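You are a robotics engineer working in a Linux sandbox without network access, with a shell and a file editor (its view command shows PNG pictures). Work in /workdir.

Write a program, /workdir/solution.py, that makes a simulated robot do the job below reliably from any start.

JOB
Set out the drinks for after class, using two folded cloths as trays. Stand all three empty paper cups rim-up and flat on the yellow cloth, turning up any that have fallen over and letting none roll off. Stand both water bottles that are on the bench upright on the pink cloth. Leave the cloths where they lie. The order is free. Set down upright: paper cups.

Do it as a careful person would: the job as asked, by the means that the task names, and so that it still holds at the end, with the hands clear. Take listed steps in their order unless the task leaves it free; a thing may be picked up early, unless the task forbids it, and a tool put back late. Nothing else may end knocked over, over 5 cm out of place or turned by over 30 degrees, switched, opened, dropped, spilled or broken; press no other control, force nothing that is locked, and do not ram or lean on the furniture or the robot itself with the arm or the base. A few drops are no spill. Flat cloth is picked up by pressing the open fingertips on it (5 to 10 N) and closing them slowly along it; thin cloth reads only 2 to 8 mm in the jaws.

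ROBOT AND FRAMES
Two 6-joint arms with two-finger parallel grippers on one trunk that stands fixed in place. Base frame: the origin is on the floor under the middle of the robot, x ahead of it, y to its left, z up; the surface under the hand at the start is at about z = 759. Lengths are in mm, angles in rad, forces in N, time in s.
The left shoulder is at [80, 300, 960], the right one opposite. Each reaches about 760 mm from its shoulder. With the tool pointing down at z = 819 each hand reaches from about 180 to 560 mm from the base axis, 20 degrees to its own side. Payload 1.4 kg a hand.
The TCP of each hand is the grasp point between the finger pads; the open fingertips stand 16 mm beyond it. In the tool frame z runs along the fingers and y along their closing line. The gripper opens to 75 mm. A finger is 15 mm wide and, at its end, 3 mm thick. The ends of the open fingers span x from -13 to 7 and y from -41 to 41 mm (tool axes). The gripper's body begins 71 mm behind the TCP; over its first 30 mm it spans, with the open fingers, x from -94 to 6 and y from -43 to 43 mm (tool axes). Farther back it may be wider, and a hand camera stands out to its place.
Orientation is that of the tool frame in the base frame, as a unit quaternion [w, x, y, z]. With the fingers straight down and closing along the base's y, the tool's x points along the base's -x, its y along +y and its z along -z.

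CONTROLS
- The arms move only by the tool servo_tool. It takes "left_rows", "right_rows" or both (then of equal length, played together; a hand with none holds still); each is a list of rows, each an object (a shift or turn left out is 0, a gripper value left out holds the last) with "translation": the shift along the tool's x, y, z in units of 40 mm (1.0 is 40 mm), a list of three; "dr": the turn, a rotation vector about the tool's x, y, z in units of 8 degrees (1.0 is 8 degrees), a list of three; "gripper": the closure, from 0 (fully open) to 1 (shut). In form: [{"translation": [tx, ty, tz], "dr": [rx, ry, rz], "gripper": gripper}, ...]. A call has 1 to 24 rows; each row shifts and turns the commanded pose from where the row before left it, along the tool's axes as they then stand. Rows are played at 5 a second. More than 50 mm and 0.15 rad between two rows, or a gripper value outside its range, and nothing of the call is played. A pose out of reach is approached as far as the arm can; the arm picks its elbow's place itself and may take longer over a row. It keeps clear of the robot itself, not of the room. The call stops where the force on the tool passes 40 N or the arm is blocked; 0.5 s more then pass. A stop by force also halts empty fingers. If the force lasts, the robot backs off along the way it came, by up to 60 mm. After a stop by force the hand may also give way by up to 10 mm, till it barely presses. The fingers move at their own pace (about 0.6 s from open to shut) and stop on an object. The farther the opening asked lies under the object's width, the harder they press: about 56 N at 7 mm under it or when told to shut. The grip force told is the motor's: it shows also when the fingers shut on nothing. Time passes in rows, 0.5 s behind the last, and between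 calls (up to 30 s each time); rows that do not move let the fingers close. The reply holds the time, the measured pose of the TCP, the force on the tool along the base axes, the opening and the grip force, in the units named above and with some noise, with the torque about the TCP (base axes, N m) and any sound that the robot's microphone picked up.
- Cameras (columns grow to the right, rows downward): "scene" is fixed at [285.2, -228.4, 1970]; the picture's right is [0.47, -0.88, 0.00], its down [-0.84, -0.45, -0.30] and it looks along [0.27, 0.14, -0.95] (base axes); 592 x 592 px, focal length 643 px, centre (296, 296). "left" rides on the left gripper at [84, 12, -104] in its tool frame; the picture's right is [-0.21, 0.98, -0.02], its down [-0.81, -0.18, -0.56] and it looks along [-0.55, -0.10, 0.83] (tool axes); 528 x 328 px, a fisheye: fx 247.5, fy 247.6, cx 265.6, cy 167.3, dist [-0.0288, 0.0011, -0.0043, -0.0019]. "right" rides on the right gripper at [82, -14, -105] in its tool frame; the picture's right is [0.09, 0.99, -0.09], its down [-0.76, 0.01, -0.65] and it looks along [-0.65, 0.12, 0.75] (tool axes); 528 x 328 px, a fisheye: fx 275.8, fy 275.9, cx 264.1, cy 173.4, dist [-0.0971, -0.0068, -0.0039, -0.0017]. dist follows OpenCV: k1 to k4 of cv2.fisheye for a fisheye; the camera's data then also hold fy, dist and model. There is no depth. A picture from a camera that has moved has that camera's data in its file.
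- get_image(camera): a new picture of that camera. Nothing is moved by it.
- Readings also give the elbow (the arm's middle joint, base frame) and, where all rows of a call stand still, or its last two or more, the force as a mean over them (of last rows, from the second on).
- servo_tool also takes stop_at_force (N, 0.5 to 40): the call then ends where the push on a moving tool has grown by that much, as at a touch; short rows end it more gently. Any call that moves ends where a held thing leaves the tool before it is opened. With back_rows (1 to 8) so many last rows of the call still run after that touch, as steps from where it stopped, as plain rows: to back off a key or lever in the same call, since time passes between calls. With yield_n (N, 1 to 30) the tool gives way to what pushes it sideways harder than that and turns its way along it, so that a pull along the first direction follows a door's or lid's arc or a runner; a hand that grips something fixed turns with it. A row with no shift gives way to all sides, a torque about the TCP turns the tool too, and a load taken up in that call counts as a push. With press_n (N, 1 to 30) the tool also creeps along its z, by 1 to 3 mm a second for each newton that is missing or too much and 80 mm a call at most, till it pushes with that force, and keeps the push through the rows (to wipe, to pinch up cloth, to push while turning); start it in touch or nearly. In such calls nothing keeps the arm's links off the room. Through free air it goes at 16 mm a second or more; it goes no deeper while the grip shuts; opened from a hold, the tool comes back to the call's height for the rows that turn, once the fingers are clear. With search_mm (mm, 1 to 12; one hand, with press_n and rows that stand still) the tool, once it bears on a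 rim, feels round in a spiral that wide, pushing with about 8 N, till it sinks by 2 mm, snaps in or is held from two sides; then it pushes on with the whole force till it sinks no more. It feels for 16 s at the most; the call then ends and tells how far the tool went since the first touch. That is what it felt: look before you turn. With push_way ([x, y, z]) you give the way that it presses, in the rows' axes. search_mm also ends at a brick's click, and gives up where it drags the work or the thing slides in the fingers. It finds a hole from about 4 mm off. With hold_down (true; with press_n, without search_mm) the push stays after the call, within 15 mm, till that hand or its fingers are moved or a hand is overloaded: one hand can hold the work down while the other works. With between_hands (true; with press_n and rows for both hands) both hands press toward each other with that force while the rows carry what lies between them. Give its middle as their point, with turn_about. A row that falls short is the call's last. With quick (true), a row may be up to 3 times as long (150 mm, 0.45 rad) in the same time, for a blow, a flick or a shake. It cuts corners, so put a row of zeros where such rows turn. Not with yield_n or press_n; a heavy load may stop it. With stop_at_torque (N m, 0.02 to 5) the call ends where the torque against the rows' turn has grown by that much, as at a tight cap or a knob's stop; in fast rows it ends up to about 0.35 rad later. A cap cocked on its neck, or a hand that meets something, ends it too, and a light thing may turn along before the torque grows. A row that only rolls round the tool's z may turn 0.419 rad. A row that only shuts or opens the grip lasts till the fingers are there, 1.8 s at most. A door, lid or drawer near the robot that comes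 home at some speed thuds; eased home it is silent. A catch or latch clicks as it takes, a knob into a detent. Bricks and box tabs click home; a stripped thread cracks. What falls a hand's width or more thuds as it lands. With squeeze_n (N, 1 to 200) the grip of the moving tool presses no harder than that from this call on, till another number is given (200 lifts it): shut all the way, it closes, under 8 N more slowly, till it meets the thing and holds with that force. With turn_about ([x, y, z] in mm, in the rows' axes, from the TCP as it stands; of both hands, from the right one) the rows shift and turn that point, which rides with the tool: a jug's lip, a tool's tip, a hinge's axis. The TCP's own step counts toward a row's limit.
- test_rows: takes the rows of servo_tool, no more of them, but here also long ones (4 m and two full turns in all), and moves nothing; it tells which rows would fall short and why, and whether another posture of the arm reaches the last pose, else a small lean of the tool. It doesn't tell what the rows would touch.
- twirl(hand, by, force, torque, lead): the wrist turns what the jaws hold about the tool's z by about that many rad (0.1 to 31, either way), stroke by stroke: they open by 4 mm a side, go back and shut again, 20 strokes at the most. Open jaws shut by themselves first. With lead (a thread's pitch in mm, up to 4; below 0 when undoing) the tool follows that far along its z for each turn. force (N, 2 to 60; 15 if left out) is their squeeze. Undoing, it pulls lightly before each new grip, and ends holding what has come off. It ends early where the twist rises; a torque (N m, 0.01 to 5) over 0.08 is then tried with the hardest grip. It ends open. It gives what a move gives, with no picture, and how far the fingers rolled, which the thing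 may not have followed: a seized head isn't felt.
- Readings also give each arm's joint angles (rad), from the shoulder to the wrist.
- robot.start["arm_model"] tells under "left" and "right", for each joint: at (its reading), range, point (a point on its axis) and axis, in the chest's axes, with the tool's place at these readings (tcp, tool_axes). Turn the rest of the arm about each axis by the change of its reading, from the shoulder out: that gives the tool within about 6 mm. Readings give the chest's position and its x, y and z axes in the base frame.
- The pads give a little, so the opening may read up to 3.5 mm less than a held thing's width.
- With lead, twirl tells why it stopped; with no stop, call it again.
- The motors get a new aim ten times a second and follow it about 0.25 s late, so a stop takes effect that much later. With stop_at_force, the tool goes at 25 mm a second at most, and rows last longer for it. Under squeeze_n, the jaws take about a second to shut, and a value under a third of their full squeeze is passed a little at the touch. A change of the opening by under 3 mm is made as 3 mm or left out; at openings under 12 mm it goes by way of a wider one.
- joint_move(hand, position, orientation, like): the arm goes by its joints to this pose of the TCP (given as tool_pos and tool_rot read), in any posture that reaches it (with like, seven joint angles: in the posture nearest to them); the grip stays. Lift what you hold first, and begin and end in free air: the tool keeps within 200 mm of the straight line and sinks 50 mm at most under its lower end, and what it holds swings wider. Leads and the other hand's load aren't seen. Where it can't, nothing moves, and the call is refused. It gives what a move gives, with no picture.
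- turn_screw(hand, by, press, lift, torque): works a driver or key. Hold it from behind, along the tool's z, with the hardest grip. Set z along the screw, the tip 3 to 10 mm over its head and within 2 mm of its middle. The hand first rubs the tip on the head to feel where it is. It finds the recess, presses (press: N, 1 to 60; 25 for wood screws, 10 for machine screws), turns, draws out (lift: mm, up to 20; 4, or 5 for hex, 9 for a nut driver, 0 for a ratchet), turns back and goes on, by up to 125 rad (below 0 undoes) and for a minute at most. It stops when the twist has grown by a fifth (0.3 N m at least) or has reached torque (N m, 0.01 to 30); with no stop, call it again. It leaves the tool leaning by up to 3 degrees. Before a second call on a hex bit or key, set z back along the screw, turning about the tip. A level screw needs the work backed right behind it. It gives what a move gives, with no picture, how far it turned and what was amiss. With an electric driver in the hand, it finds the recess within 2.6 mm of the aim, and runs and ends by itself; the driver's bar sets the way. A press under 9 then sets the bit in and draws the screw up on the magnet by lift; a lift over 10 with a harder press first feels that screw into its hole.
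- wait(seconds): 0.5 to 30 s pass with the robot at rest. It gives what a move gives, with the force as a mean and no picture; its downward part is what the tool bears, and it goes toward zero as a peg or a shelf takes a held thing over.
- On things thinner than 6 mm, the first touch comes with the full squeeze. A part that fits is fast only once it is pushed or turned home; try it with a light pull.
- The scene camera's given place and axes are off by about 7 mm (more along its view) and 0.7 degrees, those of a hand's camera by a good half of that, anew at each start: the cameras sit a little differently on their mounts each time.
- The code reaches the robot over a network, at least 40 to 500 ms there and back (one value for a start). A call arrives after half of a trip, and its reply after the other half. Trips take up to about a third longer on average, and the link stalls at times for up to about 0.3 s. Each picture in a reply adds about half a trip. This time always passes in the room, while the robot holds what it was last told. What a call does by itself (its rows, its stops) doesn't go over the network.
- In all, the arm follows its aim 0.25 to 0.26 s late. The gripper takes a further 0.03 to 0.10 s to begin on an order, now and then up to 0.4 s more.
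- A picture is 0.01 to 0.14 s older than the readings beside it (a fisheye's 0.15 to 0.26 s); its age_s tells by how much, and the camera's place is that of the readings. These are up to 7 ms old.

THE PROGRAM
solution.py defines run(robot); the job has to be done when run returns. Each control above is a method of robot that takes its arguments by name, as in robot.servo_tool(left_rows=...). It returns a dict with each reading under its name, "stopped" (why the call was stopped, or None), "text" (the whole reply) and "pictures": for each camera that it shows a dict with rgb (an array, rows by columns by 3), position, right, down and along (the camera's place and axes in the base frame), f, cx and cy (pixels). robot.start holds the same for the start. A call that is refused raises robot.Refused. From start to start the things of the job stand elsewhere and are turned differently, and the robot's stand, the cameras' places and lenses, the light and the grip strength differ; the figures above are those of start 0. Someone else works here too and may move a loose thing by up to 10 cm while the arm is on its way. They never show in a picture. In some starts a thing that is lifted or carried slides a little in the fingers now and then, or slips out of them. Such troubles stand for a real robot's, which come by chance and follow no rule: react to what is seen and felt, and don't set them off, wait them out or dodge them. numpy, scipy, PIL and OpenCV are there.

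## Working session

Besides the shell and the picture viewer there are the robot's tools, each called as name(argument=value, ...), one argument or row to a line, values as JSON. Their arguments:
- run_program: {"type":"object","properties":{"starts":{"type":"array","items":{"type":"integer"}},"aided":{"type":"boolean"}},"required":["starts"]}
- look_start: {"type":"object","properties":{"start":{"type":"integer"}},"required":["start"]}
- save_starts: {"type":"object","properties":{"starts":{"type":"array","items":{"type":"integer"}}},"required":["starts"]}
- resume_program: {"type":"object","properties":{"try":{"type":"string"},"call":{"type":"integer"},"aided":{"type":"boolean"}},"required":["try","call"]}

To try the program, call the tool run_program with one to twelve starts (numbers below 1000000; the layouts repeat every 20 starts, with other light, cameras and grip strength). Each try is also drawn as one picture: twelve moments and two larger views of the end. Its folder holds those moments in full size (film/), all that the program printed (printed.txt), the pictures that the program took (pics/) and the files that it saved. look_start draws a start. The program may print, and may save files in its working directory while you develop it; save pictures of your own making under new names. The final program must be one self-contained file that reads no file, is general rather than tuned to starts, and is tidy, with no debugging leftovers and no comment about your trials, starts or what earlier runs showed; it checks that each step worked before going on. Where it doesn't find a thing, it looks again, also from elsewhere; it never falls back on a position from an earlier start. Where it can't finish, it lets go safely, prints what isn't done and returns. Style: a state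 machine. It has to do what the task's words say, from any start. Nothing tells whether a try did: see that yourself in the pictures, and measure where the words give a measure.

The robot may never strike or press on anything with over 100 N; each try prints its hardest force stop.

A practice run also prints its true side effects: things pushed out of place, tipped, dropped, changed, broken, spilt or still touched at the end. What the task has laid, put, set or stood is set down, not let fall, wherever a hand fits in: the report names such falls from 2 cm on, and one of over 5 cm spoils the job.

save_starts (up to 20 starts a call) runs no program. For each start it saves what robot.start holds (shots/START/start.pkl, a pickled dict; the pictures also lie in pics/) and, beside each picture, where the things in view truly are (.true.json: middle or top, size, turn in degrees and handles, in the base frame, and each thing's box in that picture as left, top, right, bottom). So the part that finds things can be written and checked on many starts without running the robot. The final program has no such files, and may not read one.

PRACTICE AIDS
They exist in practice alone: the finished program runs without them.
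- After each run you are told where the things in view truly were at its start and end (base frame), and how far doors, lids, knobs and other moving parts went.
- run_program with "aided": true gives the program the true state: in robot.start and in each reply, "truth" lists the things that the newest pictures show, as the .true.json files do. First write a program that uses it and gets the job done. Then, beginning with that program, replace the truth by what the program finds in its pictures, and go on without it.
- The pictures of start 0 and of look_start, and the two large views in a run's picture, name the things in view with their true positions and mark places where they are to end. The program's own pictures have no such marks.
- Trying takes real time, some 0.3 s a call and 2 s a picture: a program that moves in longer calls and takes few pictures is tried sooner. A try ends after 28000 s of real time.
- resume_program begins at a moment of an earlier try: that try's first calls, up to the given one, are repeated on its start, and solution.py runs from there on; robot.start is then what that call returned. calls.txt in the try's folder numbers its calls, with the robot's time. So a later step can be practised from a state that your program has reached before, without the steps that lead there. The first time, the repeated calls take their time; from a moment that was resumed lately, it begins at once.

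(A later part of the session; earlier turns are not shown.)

```bash
cd /workdir && cat src/70_plan.py src/75_course.py src/20_arm.py
```

```text
# ---------------------------------------------------------------- planning

# A grip in a thing's axes: the tool's pose and the way out of it; the jaws' width for
# taking, holding and letting go; how far off the jaws may be; the squeeze; the
# greatest tilt of the thing that it bears; and its cost.
Grip = namedtuple("Grip", "name p R out opening width release leeway squeeze tilt cost")
Hold = namedtuple("Hold", "hand grip frame")
Transfer = namedtuple("Transfer", "thing goal pick place")

LIFT = 32.0
SLANT = 22 * DEG                     # between the tool's z and the way the fingers point
POINTING = turn(1, SLANT)[:, 2]


def pad_points():
    """Points all over the front part of a finger's pad."""
    z = np.arange(16, -40, -1.0)
    x = np.linspace(FINGER_EDGE, np.interp(-z, -FINGER[:, 0], FINGER[:, 1]), 20)
    return np.stack([x, 0 * x, z + 0 * x], -1).reshape(-1, 3)


def cup_grips(cup):
    """Pinches of the rim, and grips across the foot for a cup whose rim can't be got at."""
    grips, pad = [], pad_points()
    wall = turn(1, cup.taper)
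    for flip, lean in itertools.product((-1, 1), (-50, -42, -30, -15, 0, 15, 30, 42, 50)):
        R = turn(2, flip * np.pi / 2) @ turn(1, np.pi + lean * DEG - SLANT)
        along, high = (pad @ R.T)[:, 1:].T
        for depth in range(25, 9, -1):
            inside = along[high < high.min() + depth]
            if np.ptp(inside) < 38:
                break
        bow = np.ptp(inside) ** 2 / (8 * cup.size[2])
        p = [-bow / 2, -(inside.min() + inside.max()) / 2, -high.min() - depth]
        out = -wall @ R @ POINTING * (depth + 22) / np.cos(lean * DEG)
        grips.append(Grip("rim", [cup.size[2], 0, cup.height] + wall @ p, wall @ R, out,
                          24, 4, 18, 2.2, 20, np.pi, 0.5 * abs(lean / 50) ** 3))
    for lean in (-110, -90, -70, -55, -40, -20, 20, 40, 55, 70, 90, 110):
        R = turn(1, lean * DEG - SLANT)
        for out in (UP, R @ POINTING) if abs(lean) > 45 else (R @ POINTING,):
            grips.append(Grip("foot", 7 * UP - R @ [-4, 0, 7], R, -45 * out,
                              JAW_MAX, 60, JAW_MAX, 1.6, 8, np.pi, 0.5))
    return grips


def bottle_grips(bottle):
    """Grips of the cap, and of the body for a bottle that lies."""
    grips = []
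    for name, share, leans, opening, squeeze, tilt, cost in (
            ("cap", 0.965, (-15, 0, 15, 30, 45, 60, 72), 56, 200, 0.5, 0.0),
            ("body", 0.52, (50, 65, 80), JAW_MAX, 25, np.pi, 1.0)):
        for lean in leans:
            R = turn(1, np.pi - lean * DEG)
            grips.append(Grip(name, share * bottle.height * UP + R @ [8, 0, 2], R,
                              45 * unit(0.6 * UP * (name == "cap") - R[:, 2]), opening, 30, opening,
                              2.5, squeeze, tilt, cost + 0.5 * abs((lean - 20) / 50) ** 3))
    return grips


def tool_pose(thing, frame, grip):
    """The tool's pose in a grip, `frame` being the thing's axes."""
    return thing.foot + frame @ grip.p, frame @ grip.R


def crowding(gap):
    return np.where(gap < 0, np.inf, 0.6 * np.exp(-np.maximum(gap, 0) / 9))


class Site:
    """A thing at a place, with every hold by which a hand can take or leave it there."""

    def __init__(self, thing, grips, room, cost=0.0, vacant=True):
        self.thing, self.grips, self.vacant, self.gaps = thing, grips, vacant, {}
        frames = frame_along(thing.axis) @ turn(2, np.arange(0, 360, 15 if vacant else 5) * DEG)
        parts = []
        for h, hand in enumerate(HANDS):
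            p, R = map(np.array, zip(*[tool_pose(thing, frames, grip) for grip in grips]))
            out = np.array([frames @ grip.out for grip in grips])
            q = ik(hand, np.stack([p, p + out, p + LIFT * UP], 2), R[:, :, None])
            for g, grip in enumerate(grips):
                spins = np.flatnonzero((joint_room(q[g]).min(1) > -0.1) & (q[g, ..., 2].min(1) > 0.3)
                                       & (thing.tilt <= grip.tilt))
                if not len(spins):
                    continue
                read = room.models[hand].readings(q[g, spins], rounds=2)
                slack = joint_room(read).min(1)
                centres, radii = room.balls(hand, q[g, spins], grip.opening)
                gaps = np.minimum(room.distance(hand, centres), centres[..., 2] - room.z + 2) - radii
                own = (thing.distance(centres[:, :2]) - radii)[..., radii > 16]
                costs = (cost + grip.cost + crowding(gaps.min((1, 2))) + crowding(120 * slack)
                         + crowding(10 * own.min((1, 2)))
                         + 0.3 * np.clip(1.0 - read[:, 0, 2], 0, 1) + 0.03 * norm(read[:, 0, 4:]))
                keep = np.isfinite(costs)
                parts.append((np.full(keep.sum(), h * len(grips) + g), frames[spins[keep]],
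                              costs[keep], centres[keep].astype(np.float32)))
                self.radii = radii
        self.keys, self.frames, self.costs, self.centres = (
            map(np.concatenate, zip(*parts)) if parts else np.zeros((4, 0), int))

    def costs_among(self, things):
        """The cost of each hold while these other things are there."""
        costs = self.costs
        for other in things if len(costs) else ():
            if other not in self.gaps:
                gaps = (other.distance(self.centres) - self.radii).min((1, 2))
                self.gaps[other] = crowding(gaps) + self.hindrance(other)
            costs = costs + self.gaps[other]
        return costs

    def hindrance(self, other):
        """What it costs that the other thing stands in this one's place, or hangs over it."""
        shell = self.thing.shell(8, 24)
        if self.vacant:
            return np.inf if other.distance(shell).min() < 0.5 else 0.0
        overlap = -other.distance(shell + np.arange(0, 130, 20)[:, None, None] * UP).min()
        return 8.0 if overlap > 25 or other.lowest() > self.thing.lowest() + 25 > 21 - overlap + self.thing.lowest() else 0.04 * max(overlap, 0)

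    def best_by_grip(self, things):
        best = np.full(2 * len(self.grips), np.inf)
        np.minimum.at(best, self.keys, self.costs_among(things))
        return best

    def hold(self, key, things):
        best = np.argmin(np.where(self.keys == key, self.costs_among(things), np.inf))
        return Hold(HANDS[key // len(self.grips)], self.grips[key % len(self.grips)],
                    self.frames[best])


def stands_on(thing, cloth):
    """Whether a thing stands flat on a cloth, its foot hardly over the edge."""
    return (thing.tilt < 4 * DEG and abs(thing.lowest() - cloth.z) < 10
            and cloth.inset(thing.foot)[0] > 0.7 * thing.radii[0])


def arrangements(model, cloth, fixed):
    """Sets of places on the cloth for the things that are to join the fixed ones, the best first."""
    foot, wide = model.radii[0], 2 * model.radii.max()
    taken = np.reshape([thing.foot[:2] for thing in fixed], (-1, 2))

    def margins(x):
        places = np.vstack([x.reshape(-1, 2), taken])
        gaps = [norm(a - b) - wide for i, a in enumerate(x.reshape(-1, 2)) for b in places[i + 1:]]
        return cloth.inset(x.reshape(-1, 2)) - foot, np.array(gaps)

    def strain(x):
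        edges, gaps = margins(x)
        return np.logaddexp(0, np.r_[-edges / 5, (8 - gaps) / 5])

    found = []
    for angle in np.arange(12) * np.pi / 6 / model.COUNT if len(fixed) < model.COUNT else ():
        start = list(cloth.middle[:2] + 55 * (ring(model.COUNT) @ turn(2, angle))[:, :2])
        for place in taken:
            start.pop(np.argmin(norm(start - place)))
        fit = least_squares(strain, np.ravel(start), diff_step=1e-3, x_scale=5.0, max_nfev=40)
        edges, gaps = margins(fit.x)
        if edges.min() > -0.22 * foot and gaps.min() > 2:
            found.append((fit.cost, fit.x.reshape(-1, 2)))
    distinct = []
    for cost, places in sorted(found, key=lambda entry: entry[0]):
        if all(norm(places[:, None] - other).min(1).max() > 22 for _, other in distinct):
            distinct.append((cost, places))
    return [(0.3 * cost, [model.resting(xy, UP, cloth.z) for xy in places])
            for cost, places in distinct[:4]] if len(fixed) < model.COUNT else [(0.0, [])]


class Planner:
    """Finds the order, the hands, the grips and the stops on the way."""

    LEFT_OUT = 30.0

    def __init__(self, room, things):
        self.room, self.things = room, things
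        self.grips, self.stops, self.layouts, self.settled = {}, {}, {}, []
        for kind in {type(thing) for thing in things}:
            alike = [thing for thing in things if type(thing) is kind]
            cloth = room.cloths[kind.CLOTH]
            standing = [thing for thing in alike if stands_on(thing, cloth)]
            layouts, fixed = [], ()
            for fixed in (part for n in range(len(standing), -1, -1)
                          for part in itertools.combinations(standing, n)):
                layouts = arrangements(alike[0], cloth, fixed)
                if layouts:
                    break
            self.settled += fixed
            self.grips[kind] = cup_grips(alike[0]) if kind is Cup else bottle_grips(alike[0])
            self.layouts[kind] = [(cost, [Site(slot, self.grips[kind], room) for slot in slots])
                                  for cost, slots in layouts] or [(0.0, [])]
            self.stops[kind] = []
        self.starts = [Site(thing, self.grips[type(thing)], room, vacant=False)
                       for thing in things if thing not in self.settled]

    def add_stops(self, model, axes, count, apart):
        """Places on the bare bench between the arms where a thing may be left on its way."""
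        spots = level_grid((330, -260), (680, 300), 15.0, self.room.z).reshape(-1, 3)
        need = model.radii[0] + 22 if axes[0] @ UP > 0.9 else 0.5 * model.height + 35
        bare = self.room.clutter.bare_around(spots) - need
        free = np.min([thing.distance(spots + 50 * UP) for thing in self.things], 0) - need
        merit = np.minimum(bare, 15) + np.minimum(free, 30) - 0.25 * norm(spots[:, :2] - [460, 0])
        merit[bare < 0] = -np.inf
        while count and np.isfinite(merit.max()):
            spot, count = spots[np.argmax(merit)], count - 1
            merit[norm(spots - spot) < apart] = -np.inf
            self.stops[type(model)] += [
                Site(model.resting(spot[:2], axis, self.room.z), self.grips[type(model)], self.room)
                for axis in axes]

    def routes(self, start, goals, others):
        """For each goal: the cost of getting there, and the first transfer's site and grip."""
        sites = goals + self.stops[type(start.thing)]
        holds = np.array([site.best_by_grip(others) for site in sites])
        first = 1 + start.best_by_grip(others) + holds
        cost, via = first.min(1), np.arange(len(sites))
        hops = 1 + (holds[len(goals):, None] + holds).min(2)
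        for _ in range(2 if len(hops) else 0):
            onward = cost[len(goals):, None] + hops
            better = onward.min(0) < cost
            via = np.where(better, via[len(goals) + onward.argmin(0)], via)
            cost = np.minimum(cost, onward.min(0))
        return [(cost[k], sites[via[k]], first[via[k]].argmin()) for k in range(len(goals))]

    def search(self, starts, slots, placed, memo):
        """The least cost of bringing the things at `starts` to `slots`, and the first step."""
        if (starts, slots) not in memo:
            best = self.LEFT_OUT * len(starts), None
            for start in starts:
                rest = tuple(site for site in starts if site is not start)
                others = placed + [site.thing for site in rest]
                goals = [slot for slot in slots if type(slot.thing) is type(start.thing)]
                for goal, (cost, site, key) in zip(goals, goals and self.routes(start, goals, others)):
                    if cost < best[0]:
                        cost += self.search(rest, tuple(slot for slot in slots if slot is not goal),
                                            placed + [goal.thing], memo)[0]
                        if cost < best[0]:
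                            best = cost, (start, site, key, others)
            memo[starts, slots] = best
        return memo[starts, slots]

    def cheapest(self):
        """Tries the arrangements on one cloth after the other."""
        chosen = {kind: layouts[0] for kind, layouts in self.layouts.items()}
        best = np.inf, None
        for kind in sorted(chosen, key=lambda kind: -kind.COUNT):
            for layout in self.layouts[kind]:
                trial = {**chosen, kind: layout}
                slots = tuple(slot for _, slots in trial.values() for slot in slots)
                cost, step = self.search(tuple(self.starts), slots, self.settled, {})
                cost += sum(cost for cost, _ in trial.values())
                if cost < best[0]:
                    best, chosen = (cost, step), trial
        return best

    def next_transfer(self):
        for model in {type(site.thing): site.thing for site in self.starts}.values():
            self.add_stops(model, [UP], 9, 65)
        cost, step = self.cheapest()
        fallen = [site.thing for site in self.starts
                  if type(site.thing) is Cup and site.thing.tilt > 1]
        if cost > self.LEFT_OUT and fallen:
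            self.add_stops(fallen[0], fallen[0].lying_axes(8), 4, 110)
            cost, step = self.cheapest()
        self.cost = cost  #DEV
        if step is None:
            return None
        start, site, key, others = step
        return Transfer(start.thing, site.thing, start.hold(key, others), site.hold(key, others))
class Course:
    """Finds ways among the things for one arm and what it holds, in true joint angles."""

    LEVERS = np.array([480, 480, 380, 230, 190, 110.0])

    def __init__(self, room, hand, things, width, held=None):
        self.room, self.hand, self.things, self.width, self.held = room, hand, things, width, held

    def gaps(self, q):
        centres, radii = self.room.balls(self.hand, q, self.width)
        if self.held:
            p, R = fk(self.hand, q)
            shell = p[:, None] + self.held.shell(7, 14) @ transposed(R)
            centres, radii = np.hstack([centres, shell]), np.r_[radii, np.zeros(shell.shape[1])]
        distances = [self.room.distance(self.hand, centres), centres[..., 2] - self.room.z]
        return (np.min(distances + [thing.distance(centres) for thing in self.things], 0)
                - radii).min(1)

    def toll(self, q):
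        """The cost per mm of passing through postures: high near things, or with a load tipped."""
        gaps = self.gaps(q)
        toll = 1 + (30 / (np.maximum(gaps, 0) + 4)) ** 2 + 150 * np.maximum(-gaps, 0)
        if self.held and self.held.HEAVY:
            toll += 60 * (1 - (fk(self.hand, q)[1] @ self.held.axis)[:, 2])
        return toll

    def steps(self, a, b):
        return np.linspace(a, b, 3 + int(norm((b - a) * self.LEVERS) / 18))[1:]

    def waypoints(self, start, goal, count):
        """Postures above and beside the two ends and the line between them."""
        chance = np.random.RandomState(count)
        share = np.clip(chance.uniform(-0.5, 1.5, (count, 1)), 0, 1)
        p, R = fk(self.hand, start + share * (goal - start))
        if self.held and self.held.HEAVY:
            R = np.array([swing(one @ self.held.axis, UP) @ one for one in R])
        aside = unit(chance.normal(size=(count, 3)) + [-0.3, 0, 1.2])
        q = ik(self.hand, p + aside * chance.uniform(20, 280, (count, 1)), R)
        errors = self.room.models[self.hand].joint_errors(np.clip(q, Q_MIN, Q_MAX))
        return np.clip(q - errors, Q_MIN, Q_MAX) + errors

    def way(self, start, goal):
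        """The cheapest way found by a lazy roadmap search, in short steps; None if it is blocked."""
        least = min(0.0, *self.gaps(np.array([start, goal]))) - 1.5
        for count in (110, 300):
            nodes = np.vstack([start, goal, self.waypoints(start, goal, count)])
            tolls = self.toll(nodes)
            useful = (tolls < 15) | (np.arange(len(nodes)) < 2)
            nodes, tolls = nodes[useful], np.minimum(tolls[useful], 30)
            lengths = norm((nodes[:, None] - nodes) * self.LEVERS)
            costs = 1.3 * lengths + 30 + 12 * (tolls[:, None] + tolls - 2)
            tried, best = set(), (np.inf, None)
            for _ in range(2 * count):
                bound, before = dijkstra(costs, indices=1, return_predecessors=True)
                if best[0] < 1.15 * bound[0]:
                    break
                route = [0]
                while route[-1] != 1:
                    route.append(before[route[-1]])
                legs = list(zip(route, route[1:]))
                for i, j in set(legs) - tried:
                    toll = self.toll(self.steps(nodes[i], nodes[j])[:-1]).mean()
                    costs[i, j] = costs[j, i] = max(30 + lengths[i, j] * toll, costs[i, j])
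                    tried |= {(i, j), (j, i)}
                best = min(best, (sum(costs[leg] for leg in legs), legs))
            way = np.vstack([self.steps(nodes[i], nodes[j]) for i, j in best[1]])
            log('   way', len(tried) // 2, len(best[1]), best[0], self.gaps(way)[[0, -1]], self.gaps(way).min())  #DEV
            if self.gaps(way).min() > least:
                return way
        return None
# ------------------------------------------------------------------ motion

class Stopped(Exception):
    """A move ended before its last row."""


class Arm:
    """Moves one soft arm along joint paths.

    A joint trails its aim by an amount that depends on its load and on the way
    it last turned. That lead is learnt from the readings and added to the aim.
    """

    # Per joint: constant, sag per N m, friction, friction per N m, sag per
    # N m of payload (degrees).
    LEAD = [[0, 0, 0.2, 0, 0], [0, -0.04, 0.3, 0.06, -0.72], [0, 0.05, 0.3, 0.06, -0.72],
            [0, -0.1, 0.3, 0.15, -5.7], [0, 0, 0.3, 0.1, -5.7], [0, 0, 0.3, 0.1, -5.7]]
    LEAD_DOUBT = [[0.2, 0, 0.1, 0, 0], [0.4, 0.05, 0.2, 0.03, 0.2], [0.4, 0.1, 0.2, 0.05, 0.3],
                  [0.4, 0.3, 0.2, 0.1, 1], [0.3, 0.3, 0.2, 0.1, 1], [0.3, 0, 0.2, 0.1, 1]]
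    TOLERANCE = np.array([0.07, 0.08, 0.11, 0.16, 0.22, 0.4]) * DEG

    def __init__(self, robot, hand):
        self.robot, self.hand = robot, hand
        self.lead = np.array(self.LEAD, float) * DEG
        self.doubt = np.array([np.diag(d) for d in (np.array(self.LEAD_DOUBT) * DEG) ** 2])
        self.way = np.zeros(6)       # the way each joint was last driven
        self.play = np.zeros(6)      # the side of its gear play that it rests on
        self.load = 0.0
        self.q = None
        self.read(robot.start)
        self.aim = self.q.copy()

    def read(self, reply):
        j, s = reply[self.hand + "_joint angles"], SIDE[self.hand]
        q = np.array([-s * j[0], j[1], j[3], j[4], s * (j[5] - np.pi / 2), -s * j[6]])
        if self.q is not None:
            self.play = np.clip(self.play + (q - self.q) / (0.14 * DEG), -1, 1)
        self.q = q
        self.width = reply[self.hand + "_width"]
        self.force = np.array(reply[self.hand + "_force"])

    def stance(self):
        return Stance(self.q.copy(), self.play.copy(), self.load, self.width)

    def features(self, q, way):
        own = joint_torques(self.hand, q)
        full = joint_torques(self.hand, q, self.load)
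        return np.stack([np.ones_like(own), own, way, way * np.abs(full), full - own], -1)

    def lead_at(self, q, way):
        return (self.features(q, way) * self.lead).sum(-1)

    def learn(self, sliding):
        """Kalman update of the lead of the joints that turned up to the end."""
        features = self.features(self.q, self.way)
        for j in np.flatnonzero(sliding):
            f, P = features[j], self.doubt[j]
            P[0, 0] += (0.06 * DEG) ** 2
            gain = P @ f / (f @ P @ f + (0.12 * DEG) ** 2)
            self.lead[j] += gain * (self.aim[j] - self.q[j] - f @ self.lead[j])
            P -= np.outer(gain, f @ P)

    def weigh(self):
        """Correct the load by how much more, or less, the arm sags than it should."""
        sag = self.lead[:, 4] * (joint_torques(self.hand, self.q, 1.0)
                                 - joint_torques(self.hand, self.q))
        more = self.aim - self.q - self.lead_at(self.q, self.way)
        self.load = float(np.clip(self.load + sag @ more / (sag @ sag), 0.1, 9.0))

    def send(self, aims, opening=None, **options):
        """Play joint aims, one a row."""
        aims = np.clip(aims, Q_MIN - [0, 0, 0.1, 0.045, 0.05, 0.05], Q_MAX + 0.045)
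        p, R = fk(self.hand, np.vstack([self.aim, aims]))
        parts = np.maximum(norm(np.diff(p, axis=0)) / 47,
                           norm(rot_log(transposed(R[:-1]) @ R[1:])) / 0.145).astype(int) + 1
        aims = np.concatenate([np.linspace(a, b, n + 1)[1:]
                               for a, b, n in zip([self.aim, *aims], aims, parts)])
        p, R = fk(self.hand, np.vstack([self.aim, aims]))
        rows = [{"translation": (R[i].T @ (p[i + 1] - p[i]) / 40).tolist(),
                 "dr": (rot_log(R[i].T @ R[i + 1]) / (8 * DEG)).tolist()}
                for i in range(len(aims))]
        if opening is not None:
            rows[0]["gripper"] = float(np.clip(1 - opening / JAW_MAX, 0, 1))
        for i in range(0, len(rows), 24):
            reply = self.robot.servo_tool(**{self.hand + "_rows": rows[i:i + 24]}, **options)
            self.read(reply)
            self.aim = aims[min(i + 24, len(rows)) - 1].copy()
            trace('servo', self, reply)  #DEV
            if reply["stopped"] or "out of reach" in reply["text"]:
                self.aim, self.way = self.q.copy(), np.zeros(6)
                raise Stopped(reply["stopped"] or "out of reach")

    def anchor(self):
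        """Make the robot's commanded pose the one that is kept here. In free air only."""
        self.aim = np.clip(self.aim, Q_MIN, Q_MAX)
        p, R = fk(self.hand, self.aim)
        q, s = self.aim.tolist(), SIDE[self.hand]
        try:
            self.read(self.robot.joint_move(
                hand=self.hand, position=p.tolist(),
                orientation=np.roll(Rotation.from_matrix(R).as_quat(), 1).tolist(),
                like=[-s * q[0], q[1], 0.0, q[2], q[3], s * q[4] + np.pi / 2, -s * q[5]]))
        except self.robot.Refused:
            log('anchor refused')  #DEV
            return

    def follow(self, path, speed=36.0, opening=None, learning=True):
        """Go through the postures of `path`, at `speed` mm a row by each, easing in and out."""
        speeds = np.repeat(np.broadcast_to(speed, len(path)), 12)
        path = np.vstack([self.q, path])
        fine = np.concatenate([np.linspace(a, b, 12, endpoint=False)
                               for a, b in zip(path, path[1:])] + [path[-1:]])
        p, R = fk(self.hand, fine)
        steps = np.max([norm(np.diff(p, axis=0)),
                        280 * norm(rot_log(transposed(R[:-1]) @ R[1:])),
                        200 * np.abs(np.diff(fine, axis=0)).max(1)], axis=0)
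        along = np.r_[0, np.cumsum(steps + 1e-6)]
        marks = [0.0]
        while marks[-1] < along[-1]:
            limit = np.min(speeds + 0.3 * np.abs(along[1:] - marks[-1]))
            marks.append(marks[-1] + min(limit, 0.3 * limit + marks[-1],
                                         1.0 + 0.45 * (along[-1] - marks[-1])))
        track = np.column_stack([np.interp(marks, along, column) for column in fine.T])
        way, turned, aims = self.way.copy(), self.q.copy(), []
        driven = np.zeros(6, bool)
        for q in track[1:]:
            moves = np.abs(q - turned) > self.TOLERANCE
            way[moves] = np.sign(q - turned)[moves]
            turned[moves] = q[moves]
            driven |= moves
            aims.append(q + self.lead_at(q, way * np.where(driven, 1, 0.5)))
        self.way = way
        before = self.q
        self.send(np.array(aims), opening)
        sliding = driven & (np.abs(self.q - before) > 2 * self.TOLERANCE)
        self.play[sliding] = way[sliding]
        trace('follow', self, path[-1])  #DEV
        if learning:
            self.learn(sliding)

    def nudge(self, goal):
        """Bring the TCP nearer to its place at `goal`. The big joints turn back only if they must."""
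        error, off = fk(self.hand, goal)[0] - fk(self.hand, self.q)[0], goal - self.q
        one_way = self.way * (np.arange(6) < 3) * (off * self.way > -0.45 * DEG)
        step = lsq_linear(np.vstack([1000 * jacobian(self.hand, self.q)[:3], 90 * np.eye(6)]),
                          0.85 * np.r_[error, 45 * off],
                          (np.where(one_way > 0, 0, -1), np.where(one_way < 0, 0, 1))).x
        way = np.where(np.abs(step) > self.TOLERANCE, np.sign(step), self.way)
        step += 0.7 * (self.lead_at(self.q, way) - self.lead_at(self.q, self.way))
        self.way = way
        self.send(np.linspace(self.aim, self.aim + step, 3)[1:])
        trace('trim', self, goal)  #DEV

    def unload(self):
        """Stop bearing the load, so that it comes to rest on what is under it."""
        before, self.load = self.lead_at(self.q, self.way), 0.0
        self.send(self.aim + np.linspace(0, self.lead_at(self.q, self.way) - before, 7)[1:])

    def jaws(self, opening, squeeze=200):
        self.send(np.tile(self.aim, (6, 1)), opening, squeeze_n=squeeze)
```

```bash
cd /workdir && for s in 0 1 2 13; do echo "#### $s"; grep -v "locate\|glide\|look " runs/013_start$s/log.txt | cut -c1-170 | tail -24; done; ls runs/013_start2 | head -60 | tr '\n' ' '
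```

```text
#### 0
[419]    way 15 2 723.4 [25.51 18.01] 18.01
[423]    again cup [-0.23 -1.02 -0.6 ] 0.39 tilt 0.55 low 40.87 share 0.86 like 0.79
[423]       vs truth [ 0.06 -0.34  0.77] tilt 0 [798.0, 908.0] [500.0, -35.0, 853.0]
[423] == set_down
[429] down [ 1.23 -0.12  2.55]
[429] == let_go
[434]    again cup [-0.22 -1.21  2.22] 1.13 tilt 1.26 low 15.71 share 0.92 like 0.99
[434]       vs truth [-0.59 -0.48  1.  ] tilt 1 [772.0, 883.0] [502.0, -34.0, 828.0]
[434] == withdraw
[434]    way 1 1 890.05 [ 31.03 146.89] 31.03
[440]    again bottle [ 0.47 -0.72 -0.9 ] 0.44 tilt 1.81 low 8.97 share 0.97 like 0.83
[440]    again bottle [ 1.14 -0.94 -0.67] 2.95 tilt 1.78 low 6.93 share 0.96 like 0.79
[440]    again cup [-0.08 -0.89 -0.35] 0.55 tilt 2.55 low 12.87 share 0.81 like 0.67
[440]    again cup [ 0.07  0.16 -0.67] 0.13 tilt 1.64 low 15.02 share 0.93 like 0.9
[440]    again cup [-0.15 -0.02 -0.59] 0.34 tilt 1.52 low 14.98 share 0.92 like 0.65
[440] == plan
[440] == survey
[665]    guess bottle False 0.74 [0.73] 0.96 [507.58 301.5  876.93] 1.79 [215.28  15.76]
[665]    guess bottle False 0.69 [0.69] 0.95 [533.75 207.94 874.92] 1.8 [215.28  15.76]
[665]    guess cup False 0.62 [0.78 0.13] 0.9 [414.32  34.66 827.95] 1.8 [107.56  32.24  47.06   0.2    0.8 ]
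[665]    guess cup False 0.44 [0.28 0.08] 0.5 [503.16 -35.63 821.65] 3.71 [107.56  32.24  47.06   0.2    0.8 ]
[665]    guess cup False 0.42 [0.08 0.49] 0.79 [515.24  74.1  823.81] 3.76 [107.56  32.24  47.06   0.2    0.8 ]
[665] == plan
[665] == report
#### 1
[330]    again bottle [-0.8  -0.37  0.32] 0.14 tilt 0.42 low 33.57 share 0.93 like -0.55
[330]       vs truth [-1.12  0.79  2.5 ] tilt 0 [793.0, 1007.0] [629.0, 262.0, 900.0]
[330] == carry
[330]    place cost 0.09
[330]    way 1 1 622.82 [34.19 30.92] 28.68
[336]    again bottle [ 0.96  0.21 -1.56] 1.39 tilt 1.35 low 41.35 share 0.98 like 0.23
[336]       vs truth [-0.03  1.48  1.77] tilt 0 [802.0, 1016.0] [416.0, 9.0, 909.0]
[336] == set_down
[342] down [ 2.17 -3.01  1.45]
[344] unloaded [ 0.98 -2.41  0.12]
[344] == let_go
[348]    again bottle [-0.22 -1.32  0.54] 0.57 tilt 0.72 low 11.75 share 0.98 like -0.66
[348]       vs truth [ 0.3  -0.11  1.84] tilt 1 [772.0, 987.0] [415.0, 6.0, 879.0]
[348] == withdraw
[348]    way 1 1 825.34 [ 18.64 139.9 ] 18.64
[354]    again cup [ 0.1  -0.23 -0.28] 0.71 tilt 0.66 low 16.24 share 0.83 like 0.69
[354]    again cup [ 0.02  0.3  -0.67] 0.96 tilt 1.33 low 14.87 share 0.86 like 0.55
[354]    again cup [ 0.25 -0.51 -0.41] 0.67 tilt 1.88 low 14.18 share 0.9 like 0.73
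[354]    again bottle [-0.68 -0.22 -0.09] 2.38 tilt 3.24 low 6.31 share 0.95 like 0.75
[354]    again bottle [-0.68  0.17  0.18] 1.21 tilt 1.89 low 11.31 share 0.95 like 0.65
[354] == plan
[354] == survey
[565] == plan
[565] == report
#### 2
[534]    guess cup True 0.26 [0.05 0.   0.03 0.04] 0.16 [ 485.63 -689.13  958.49] 25.14 [114.35  30.53  43.79   0.2    0.79]
[534]    guess cup True 0.23 [0.06 0.05 0.03 0.  ] 0.17 [ 475.79 -634.39  978.81] 21.91 [114.35  30.53  43.79   0.2    0.79]
[534]    guess cup True 0.23 [0.03 0.01 0.01 0.01] 0.17 [ 464.94 -651.97  925.63] 52.92 [114.35  30.53  43.79   0.2    0.79]
[534]    guess cup True 0.22 [0.06 0.02 0.02 0.02] 0.15 [ 452.52 -659.71  967.81] 34.09 [114.35  30.53  43.79   0.2    0.79]
[534]    guess cup True 0.22 [0.05 0.03 0.03 0.03] 0.17 [ 509.17 -673.8   923.11] 22.41 [114.35  30.53  43.79   0.2    0.79]
[534]    guess cup True 0.21 [0.03 0.03 0.04 0.01] 0.17 [ 506.06 -656.4   960.23] 153.37 [114.35  30.53  43.79   0.2    0.79]
[669]    guess bottle False 0.89 [0.89] 0.95 [466.77  46.06 874.24] 2.35 [214.24  15.88]
[669]    guess bottle False 0.87 [0.84] 0.94 [421.68 -39.54 871.75] 1.32 [214.24  15.88]
[669]    guess cup False 0.87 [0.82 0.28 0.71 0.13] 0.9 [675.84 182.17 793.88] 82.46 [114.35  30.53  43.79   0.2    0.79]
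[669]    guess cup False 0.37 [0.15 0.11] 0.4 [398.8 409.1 815.6] 3.99 [114.35  30.53  43.79   0.2    0.79]
[669]    guess cup False 0.26 [0.03 0.02 0.01 0.02] 0.13 [ 910.28 -303.74  792.91] 82.21 [114.35  30.53  43.79   0.2    0.79]
[669]    guess cup False 0.24 [0.08] 0.21 [410.75 401.25 819.58] 171.96 [114.35  30.53  43.79   0.2    0.79]
[669]    guess cup False 0.22 [0.03 0.02 0.02 0.02] 0.13 [ 940.81 -314.57  797.08] 86.21 [114.35  30.53  43.79   0.2    0.79]
[669]    guess cup False 0.2 [0.02 0.02 0.03 0.02] 0.15 [ 938.23 -317.12  813.24] 0.91 [114.35  30.53  43.79   0.2    0.79]
[669]    guess cup False 0.19 [0.05 0.13] 0.35 [442.24 480.15 816.23] 4.76 [114.35  30.53  43.79   0.2    0.79]
[669]    guess cup True 0.34 [0.48 0.07 0.1  0.11] 0.55 [676.09 179.24 804.24] 70.98 [114.35  30.53  43.79   0.2    0.79]
[669]    guess cup True 0.3 [0.04 0.03 0.04 0.02] 0.16 [ 532.76 -668.7   967.05] 2.38 [114.35  30.53  43.79   0.2    0.79]
[669]    guess cup True 0.28 [0.03 0.04 0.01 0.02] 0.18 [ 531.27 -676.85  939.85] 67.35 [114.35  30.53  43.79   0.2    0.79]
[669]    guess cup True 0.22 [0.04 0.03] 0.17 [ 571.93 -674.29  872.82] 41.8 [114.35  30.53  43.79   0.2    0.79]
[669]    guess cup True 0.2 [0.03 0.02 0.01] 0.15 [ 486.6  -666.    913.99] 57.24 [114.35  30.53  43.79   0.2    0.79]
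[669]    guess cup True 0.2 [0.03 0.02 0.03] 0.21 [ 501.38 -662.6   940.06] 72.4 [114.35  30.53  43.79   0.2    0.79]
[669]    guess cup True 0.2 [0.02] 0.17 [ 464.04 -652.16  926.18] 61.92 [114.35  30.53  43.79   0.2    0.79]
[669] == plan
[669] == report
#### 13
[412]    again bottle [-2.13 -3.58 -0.61] 1.98 tilt 1.79 low 10.19 share 1.0 like 0.77
[412]    again cup [ 0.22 -0.49 -0.72] 0.18 tilt 1.24 low 15.24 share 0.83 like 0.5
[412]    again cup [12.69 -6.16 -3.07] 3.06 tilt 2.6 low 16.6 share 0.85 like 0.64
[412] == survey
[520]    guess bottle False 0.83 [0.77] 0.92 [530.87 365.78 885.75] 0.23 [214.52  15.79]
[520]    guess bottle False 0.69 [0.66] 0.98 [436.74 345.66 887.48] 2.09 [214.52  15.79]
[520]    guess cup False 0.63 [0.67 0.12] 0.82 [407.87   3.58 838.23] 1.68 [111.3   28.46  41.03   0.2    0.8 ]
[520]    guess cup False 0.37 [0.11 0.09] 0.34 [512.62   9.85 828.81] 5.02 [111.3   28.46  41.03   0.2    0.8 ]
[520]    guess cup False 0.33 [0.09 0.15] 0.38 [473.52  87.52 828.93] 6.92 [111.3   28.46  41.03   0.2    0.8 ]
[520]    guess cup False 0.28 [0.05 0.17] 0.33 [511.93   1.35 830.21] 7.06 [111.3   28.46  41.03   0.2    0.8 ]
[520]    guess cup False 0.27 [0.06] 0.17 [459.96  98.71 831.02] 171.09 [111.3   28.46  41.03   0.2    0.8 ]
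[520]    guess cup False 0.26 [0.06 0.15] 0.34 [476.72  83.56 827.01] 2.79 [111.3   28.46  41.03   0.2    0.8 ]
[520]    guess cup False 0.21 [0.04] 0.19 [498.55  -8.63 826.91] 177.76 [111.3   28.46  41.03   0.2    0.8 ]
[520]    guess cup True 0.22 [0.06 0.25] 0.5 [466.38 101.84 843.53] 10.35 [111.3   28.46  41.03   0.2    0.8 ]
[520]    guess cup True 0.22 [0.06 0.12] 0.34 [490.35  -4.61 843.34] 25.41 [111.3   28.46  41.03   0.2    0.8 ]
[520]    guess cup True 0.18 [0.06 0.12 0.08] 0.39 [484.98  14.48 846.38] 31.02 [111.3   28.46  41.03   0.2    0.8 ]
[520]    guess cup True 0.16 [0.02] 0.15 [ 610.45 -679.74  943.26] 18.91 [111.3   28.46  41.03   0.2    0.8 ]
[639]    guess bottle False 0.85 [0.77] 0.95 [530.85 365.9  885.32] 0.39 [214.52  15.79]
[639]    guess bottle False 0.78 [0.77] 0.98 [436.77 345.63 887.41] 2.06 [214.52  15.79]
[639]    guess cup False 0.44 [0.11 0.62] 0.81 [408.09   3.48 836.54] 2.45 [111.3   28.46  41.03   0.2    0.8 ]
[639]    guess cup False 0.4 [0.35 0.08] 0.59 [511.15   6.55 834.94] 2.71 [111.3   28.46  41.03   0.2    0.8 ]
[639]    guess cup False 0.33 [0.08 0.28] 0.55 [472.94  88.57 834.37] 6.38 [111.3   28.46  41.03   0.2    0.8 ]
[639] == plan
[639] == report
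calls.txt film film.png job.pkl.gz log.txt look01_reach.jpg look02_lift.jpg look03_carry.jpg look04_let_go.jpg look05_withdraw.jpg look06_reach.jpg look07_lift.jpg look08_carry.jpg look09_let_go.jpg look10_withdraw.jpg look11_reach.jpg look12_lift.jpg look13_carry.jpg look14_let_go.jpg look15_withdraw.jpg look16_reach.jpg look17_lift.jpg look18_carry.jpg look19_let_go.jpg look20_withdraw.jpg look21_reach.jpg look22_lift.jpg look23_carry.jpg look24_let_go.jpg look25_withdraw.jpg pics printed.txt solution.py 
```

```bash
cd /workdir && cat src/30_view.py && cat dev/tail_job.py && cat dev/cls.py && ls dev && cat dev/devlib.py 2>/dev/null | head -60
```

```text
# ----------------------------------------------------------------- pictures

HIDDEN, DARK, WHITE, KRAFT, BLUE, YELLOW, PINK, MOTLEY = range(8)


class View:
    """One picture, with its lens, its place and the arms as they stood."""

    def __init__(self, camera, picture, stances):
        self.camera, self.stances = camera, stances
        self.rgb = np.ascontiguousarray(picture["rgb"], np.uint8)
        self.size = np.array(self.rgb.shape[1::-1])
        self.f = np.array([picture["f"], picture.get("fy", picture["f"])], float)
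        self.dist = picture.get("dist")
        self.c = np.array([picture["cx"], picture["cy"]]) - (0.5 if self.dist is None else 0.0)
        self.p = np.array(picture["position"], float)
        self.R = Rotation.from_matrix(
            np.column_stack([picture["right"], picture["down"], picture["along"]])).as_matrix()
        if camera in HANDS:
            p, R = fk(camera, stances[camera].q)
            self.mount = R.T @ (self.p - p), R.T @ self.R
        self.grey = cv2.cvtColor(self.rgb, cv2.COLOR_RGB2GRAY)
        smooth = cv2.medianBlur(self.rgb, 11).astype(int)
        light, tint = smooth.max(2), np.ptp(smooth, axis=2)
        self.plain = ((light > 12) & (light < 135) & (tint < 45)).astype(np.uint8)

    def bent(self, angle):
        k, t = self.dist, angle * angle
        return angle * (1 + t * (k[0] + t * (k[1] + t * (k[2] + t * k[3]))))

    def project(self, points):
        v = (points - self.p) @ self.R
        if self.dist is None:
            return v[..., :2] / np.maximum(v[..., 2:], 1.0) * self.f + self.c
        r = np.maximum(np.hypot(v[..., 0], v[..., 1]), 1e-9)
        angle = np.arctan2(r, v[..., 2])
        out = self.bent(np.minimum(angle, 1.25)) + 3 * np.maximum(angle - 1.25, 0)
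        return v[..., :2] * (out / r)[..., None] * self.f + self.c

    def rays(self, uv):
        m = (uv - self.c) / self.f
        if self.dist is None:
            return unit(np.concatenate([m, np.ones_like(m[..., :1])], -1)) @ self.R.T
        table = np.linspace(0, 1.25, 400)
        angle = np.interp(norm(m), self.bent(table), table)[..., None]
        return np.concatenate([unit(m) * np.sin(angle), np.cos(angle)], -1) @ self.R.T

    def on_level(self, uv, z):
        """Where the rays through these pixels come down to height z."""
        d = self.rays(uv)
        return self.p + d * ((z - self.p[2]) / np.minimum(d[..., 2:], -1e-3))

    def disc(self, mask, centre, radius):
        """Paint what a ball covers."""
        sight = centre - self.p
        if norm(sight) > 1.1 * radius and unit(sight) @ self.R[:, 2] > 0.1:
            rim = ring(12) @ frame_along(unit(sight)).T * radius / np.sqrt(
                1 - (radius / norm(sight)) ** 2)
            self.hull(mask, centre + rim)

    def hull(self, mask, points, value=1):
        corners = np.clip(self.project(points), -2000, 2000) * 8
        cv2.fillConvexPoly(mask, cv2.convexHull(corners.astype(np.int32)), value, shift=3)

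    def hide_robot(self, models):
        """Mark as clear the pixels that show neither the arms nor the lens's black corners."""
        mask = np.zeros(self.grey.shape, np.uint8)
        for hand, stance in self.stances.items():
            model = models[hand]
            places, R = model.links(stance.q, stance.load, stance.play)
            p = places[-1]
            if hand == self.camera:
                p, R = self.tool(model)
                for y in (-48, -24, 0, 24):
                    palm = itertools.product((-90, -40, 6), (y, y + 24), (-68, -100))
                    self.hull(mask, p + np.array(list(palm)) @ R.T)
            else:
                for ball in hand_balls(model.mount[0]):
                    self.disc(mask, p + R @ ball[:3], ball[3] + 6)
            for centre, radius in zip(*arm_balls(places)):
                self.disc(mask, centre, radius + 8)
            for t in np.linspace(0, 1, 6):
                self.disc(mask, places[0] + t * (places[1] - places[0]), 55)
            for side in (-1, 1):
                sections = finger_sections(stance.width, side)
                for pair in zip(sections, sections[1:]):
                    self.hull(mask, p + np.vstack(pair) @ R.T)
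        if self.dist is not None:
            dark = (cv2.blur(self.grey, (3, 3)) < 10).astype(np.uint8)
            mask |= cv2.morphologyEx(dark, cv2.MORPH_OPEN, np.ones((5, 5), np.uint8))
        self.clear = 1 - cv2.dilate(mask, np.ones((5, 5), np.uint8))

    def bench_colour(self, z):
        """The middling colour of the plain pixels that lie where the bench should be."""
        x, y = np.meshgrid(np.arange(300, 900, 12.0), np.arange(-600, 600, 12.0))
        uv = self.project(np.dstack([x, y, np.full(x.shape, z)]))
        plain = self.at(self.plain & self.clear, uv) > 0
        return np.median(self.at(self.rgb, uv)[plain], axis=0) if plain.sum() > 50 else None

    def classify(self, grey, z):
        """Name each pixel's colour, given what the grey bench looks like to this camera."""
        own = self.bench_colour(z)
        gain = 1.0 if own is None else np.clip(own.sum() / grey.sum(), 0.6, 1.3)
        smooth = cv2.GaussianBlur(self.rgb.astype(np.float32), (0, 0), 0.8)
        r, g, b = np.moveaxis(np.log((smooth + 3) / (gain * grey + 3)), 2, 0)
        red, green, warm, light = r - g, g - b, r - b, (r + g + b) / 3
        self.tone = (np.dstack([0.6 + 0 * warm, warm - 0.12, red - green])
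                     * np.exp(light)[..., None]).astype(np.float32)
        self.colours = np.select(
            [self.clear == 0,
             (green > 0.36) & (red < 0.42 * green) & (red > -0.05) & (light > -0.3),
             (red > 0.18) & (red < 0.52) & (np.abs(green + 0.07) < 0.15) & (light > 0),
             (warm > 0.3) & (red > 0.42 * green) & (red < 1.5 * green + 0.05) & (light > -0.7),
             (red < -0.1) & (green < -0.17) & (light > -0.4),
             (np.abs(red - green) > 0.25) | (warm > 0.3),
             light > np.interp(warm, [0.03, 0.1], [0.55, 0.12])],
            [HIDDEN, YELLOW, PINK, KRAFT, BLUE, MOTLEY, WHITE], DARK).astype(np.uint8)

    def at(self, image, uv):
        """The nearest pixels of an image of this view; zero beyond its borders."""
        u, v = np.moveaxis(np.rint(uv).astype(int), -1, 0)
        inside = (u >= 0) & (v >= 0) & (u < self.size[0]) & (v < self.size[1])
        values = image[v * inside, u * inside]
        values[~inside] = 0
        return values

    def tool(self, model):
        """The pose of the tool that carries this camera."""
        p, R = model.true_mount()
        return self.p - self.R @ R.T @ p, self.R @ R.T

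    def move(self, twist):
        self.p, self.R = self.p + twist[:3], rot_exp(twist[3:]) @ self.R
def run(robot):
    import traceback
    DEVLOG['f']=open('log.txt','w'); DEVLOG.update(OPTS); t0=_time.time(); c0=_time.process_time()
    job=Job(Spy(robot))
    try: job.run()
    except SystemExit: pass
    except Exception: traceback.print_exc(); log(traceback.format_exc())
    print('transfers',job.transfers,'surveys',job.surveys,'stops',job.stops,'real %.0f cpu %.0f'%(_time.time()-t0,_time.process_time()-c0))
    out=dict(pics=DEVLOG['pics'],rec=DEVLOG['rec'],room=job.room,things=job.things,greys=job.eyes.greys,lead={h:a.lead for h,a in job.arms.items()})
    def plain(o):
        if isinstance(o,dict): return {k:plain(v) for k,v in o.items()}
        if isinstance(o,Stance): return ('__S',tuple(o))
        if isinstance(o,(list,tuple)): return [plain(v) for v in o]
        if isinstance(o,(Body,View,Room,Clutter,Cloth,Bench,ArmModel)): return ('__O',type(o).__name__,plain(o.__dict__))
        return o
    import gzip
    pickle.dump(plain(out),gzip.open('job.pkl.gz','wb',compresslevel=1))
import sys,glob; sys.path.insert(0,'/workdir/dev')
from cal1 import *
J=revive(sorted(glob.glob('/workdir/runs/'+sys.argv[1]))[-1]); T=[]
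for e in J['pics']:
    if str(e[0]) in sys.argv[2:]:
        for v in e[5]:
            print(e[0],v.camera,[(t.NAME[0],*np.round(np.ravel(t.likeness([v])),2).tolist()) for t in e[4]+[e[3]]])
            a,b=v.rgb[...,::-1],PAL[v.colours]
            if v.camera=='scene':
                c=tuple(v.project(e[3].middle).tolist()); a,b=[cv2.getRectSubPix(x.copy(),(528,328),c) for x in (a,b)]
            T+=[a,b]
sheet(T,2)
b.py
base0.py
cal1.py
cal2.py
cal3.py
cal4.py
cal5.py
cloth0.py
cls.py
col1.py
det1.py
devlib.py
ed.py
fing.py
fit0.py
fit1.py
grip1.py
grip2.py
kin0.py
lib.py
looks.py
plan1.py
plan2.py
reg0.py
room1.py
servo_rep.py
tail_grip.py
tail_job.py
tail_survey.py
tail_sweep.py
trim1.py
views0.py
watch.py
way1.py
# ---- dev helpers
import pickle, time as _time
np.set_printoptions(suppress=True, linewidth=200, precision=2)
DEVLOG = {'f': None, 'rec': [], 'pics': [], 't': 0, 'quiet': False}
def log(*a):
    if DEVLOG['quiet']: return
    print(f"[{DEVLOG['t']:.0f}]", *[np.round(x, 2) if isinstance(x, (float, np.floating)) else x for x in a], file=DEVLOG['f'], flush=True)
def trace(kind, arm, x):
    if kind == 'servo':
        DEVLOG['t'] = x['time_s']
        extra = [l for l in x['text'].split('\n') if not l.startswith(('left_', 'right_', 'time_s', 'chest')) and 'joints allow' not in l]
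        if extra or x['stopped']: log('  reply:', x['stopped'], extra)
        DEVLOG['rec'].append((kind, arm.hand, x['time_s'], arm.aim.copy(), arm.q.copy(), arm.way.copy(), arm.load, arm.force, arm.width, x[arm.hand + '_grip_force']))
    else:
        DEVLOG['rec'].append((kind, arm.hand, DEVLOG['t'], np.array(x), arm.q.copy()))
def truths(name):
    return [t for t in DEVLOG.get('truth') or [] if t['name'].endswith(name)]
def watch(job, state):
    DEVLOG['state'] = state.__name__
    if DEVLOG.get('limit') and job.transfers >= DEVLOG['limit'] and state.__name__ in ('plan', 'survey'): raise SystemExit
def keep(job, thing, seen, views):
    T = truths(thing.NAME)
    if T and DEVLOG['state'] != 'withdraw':
        t = min(T, key=lambda t: norm(seen.middle - t['centre'])); log('      vs truth', seen.middle - t['centre'], 'tilt', t['tilt'], t['foot_top_z'], t['centre'])
    if DEVLOG.get('last') is views: return
    DEVLOG['last'] = views
    n = DEVLOG['n'] = DEVLOG.get('n', 0) + 1
    tiles = []
    for v in views:
        im = cv2.resize(v.rgb[..., ::-1], None, fx=2, fy=2)
        for b, c in ((thing, (0, 0, 255)), (seen, (0, 255, 0))):
            o = b.outline(v)
            for uv in v.project(b.edge_points(o[0], o[1])): cv2.circle(im, tuple(np.clip(uv * 2 + .5, -999, 9999).astype(int).tolist()), 1, c, -1)
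        if v is views[0] and v.camera != 'scene': tiles.append(cv2.resize(im, (644, 400), interpolation=cv2.INTER_AREA))
        else: tiles.append(cv2.getRectSubPix(im, (330, 400), tuple(np.clip(v.project(seen.middle) * 2, 0, np.array(im.shape[1::-1]) - 1).tolist())))
    cv2.imwrite('look%02d_%s.jpg' % (n, DEVLOG['state']), np.hstack(tiles)); log('      look', n)
    DEVLOG['pics'].append((n, DEVLOG['state'], thing, seen, list(job.things), [slim(v) for v in views], DEVLOG.get('truth'), job.tool()))
def slim(v):
    import copy
    v = copy.copy(v); v.tone = None; return v
def snap(job, tag):
    if not DEVLOG.get('snap'): return
    DEVLOG['truth'] = None
    T = [job.robot.get_image(camera=c)['pictures'][c]['rgb'][..., ::-1] for c in (job.arm.hand, OTHER[job.arm.hand])]
    n = DEVLOG['n'] = DEVLOG.get('n', 0) + 1
    cv2.imwrite('look%02d_%s.jpg' % (n, tag), np.hstack(T))
    T = truths(job.transfer.thing.NAME); p = job.tool()[0]
    if T:
        t = min(T, key=lambda t: norm((job.held.carried(*job.tool()).middle if job.held else job.transfer.thing.middle) - t['centre'])); log('      snap', n, tag, t['centre'], t['tilt'], t['foot_top_z'], 'w', job.arm.width)
class Spy:
    def __init__(self, robot): self.r = robot
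    def __getattr__(self, k): return getattr(self.r, k)
    def wait(self, **k):
        DEVLOG['truth'] = None; return self.r.wait(**k)
    def get_image(self, **k):
        r = self.r.get_image(**k); DEVLOG['truth'] = (DEVLOG.get('truth') or []) + (r.get('truth') or []); return r
def revive(d):
    import gzip
    def back(o):
        if isinstance(o, dict): return {k: back(v) for k, v in o.items()}
```

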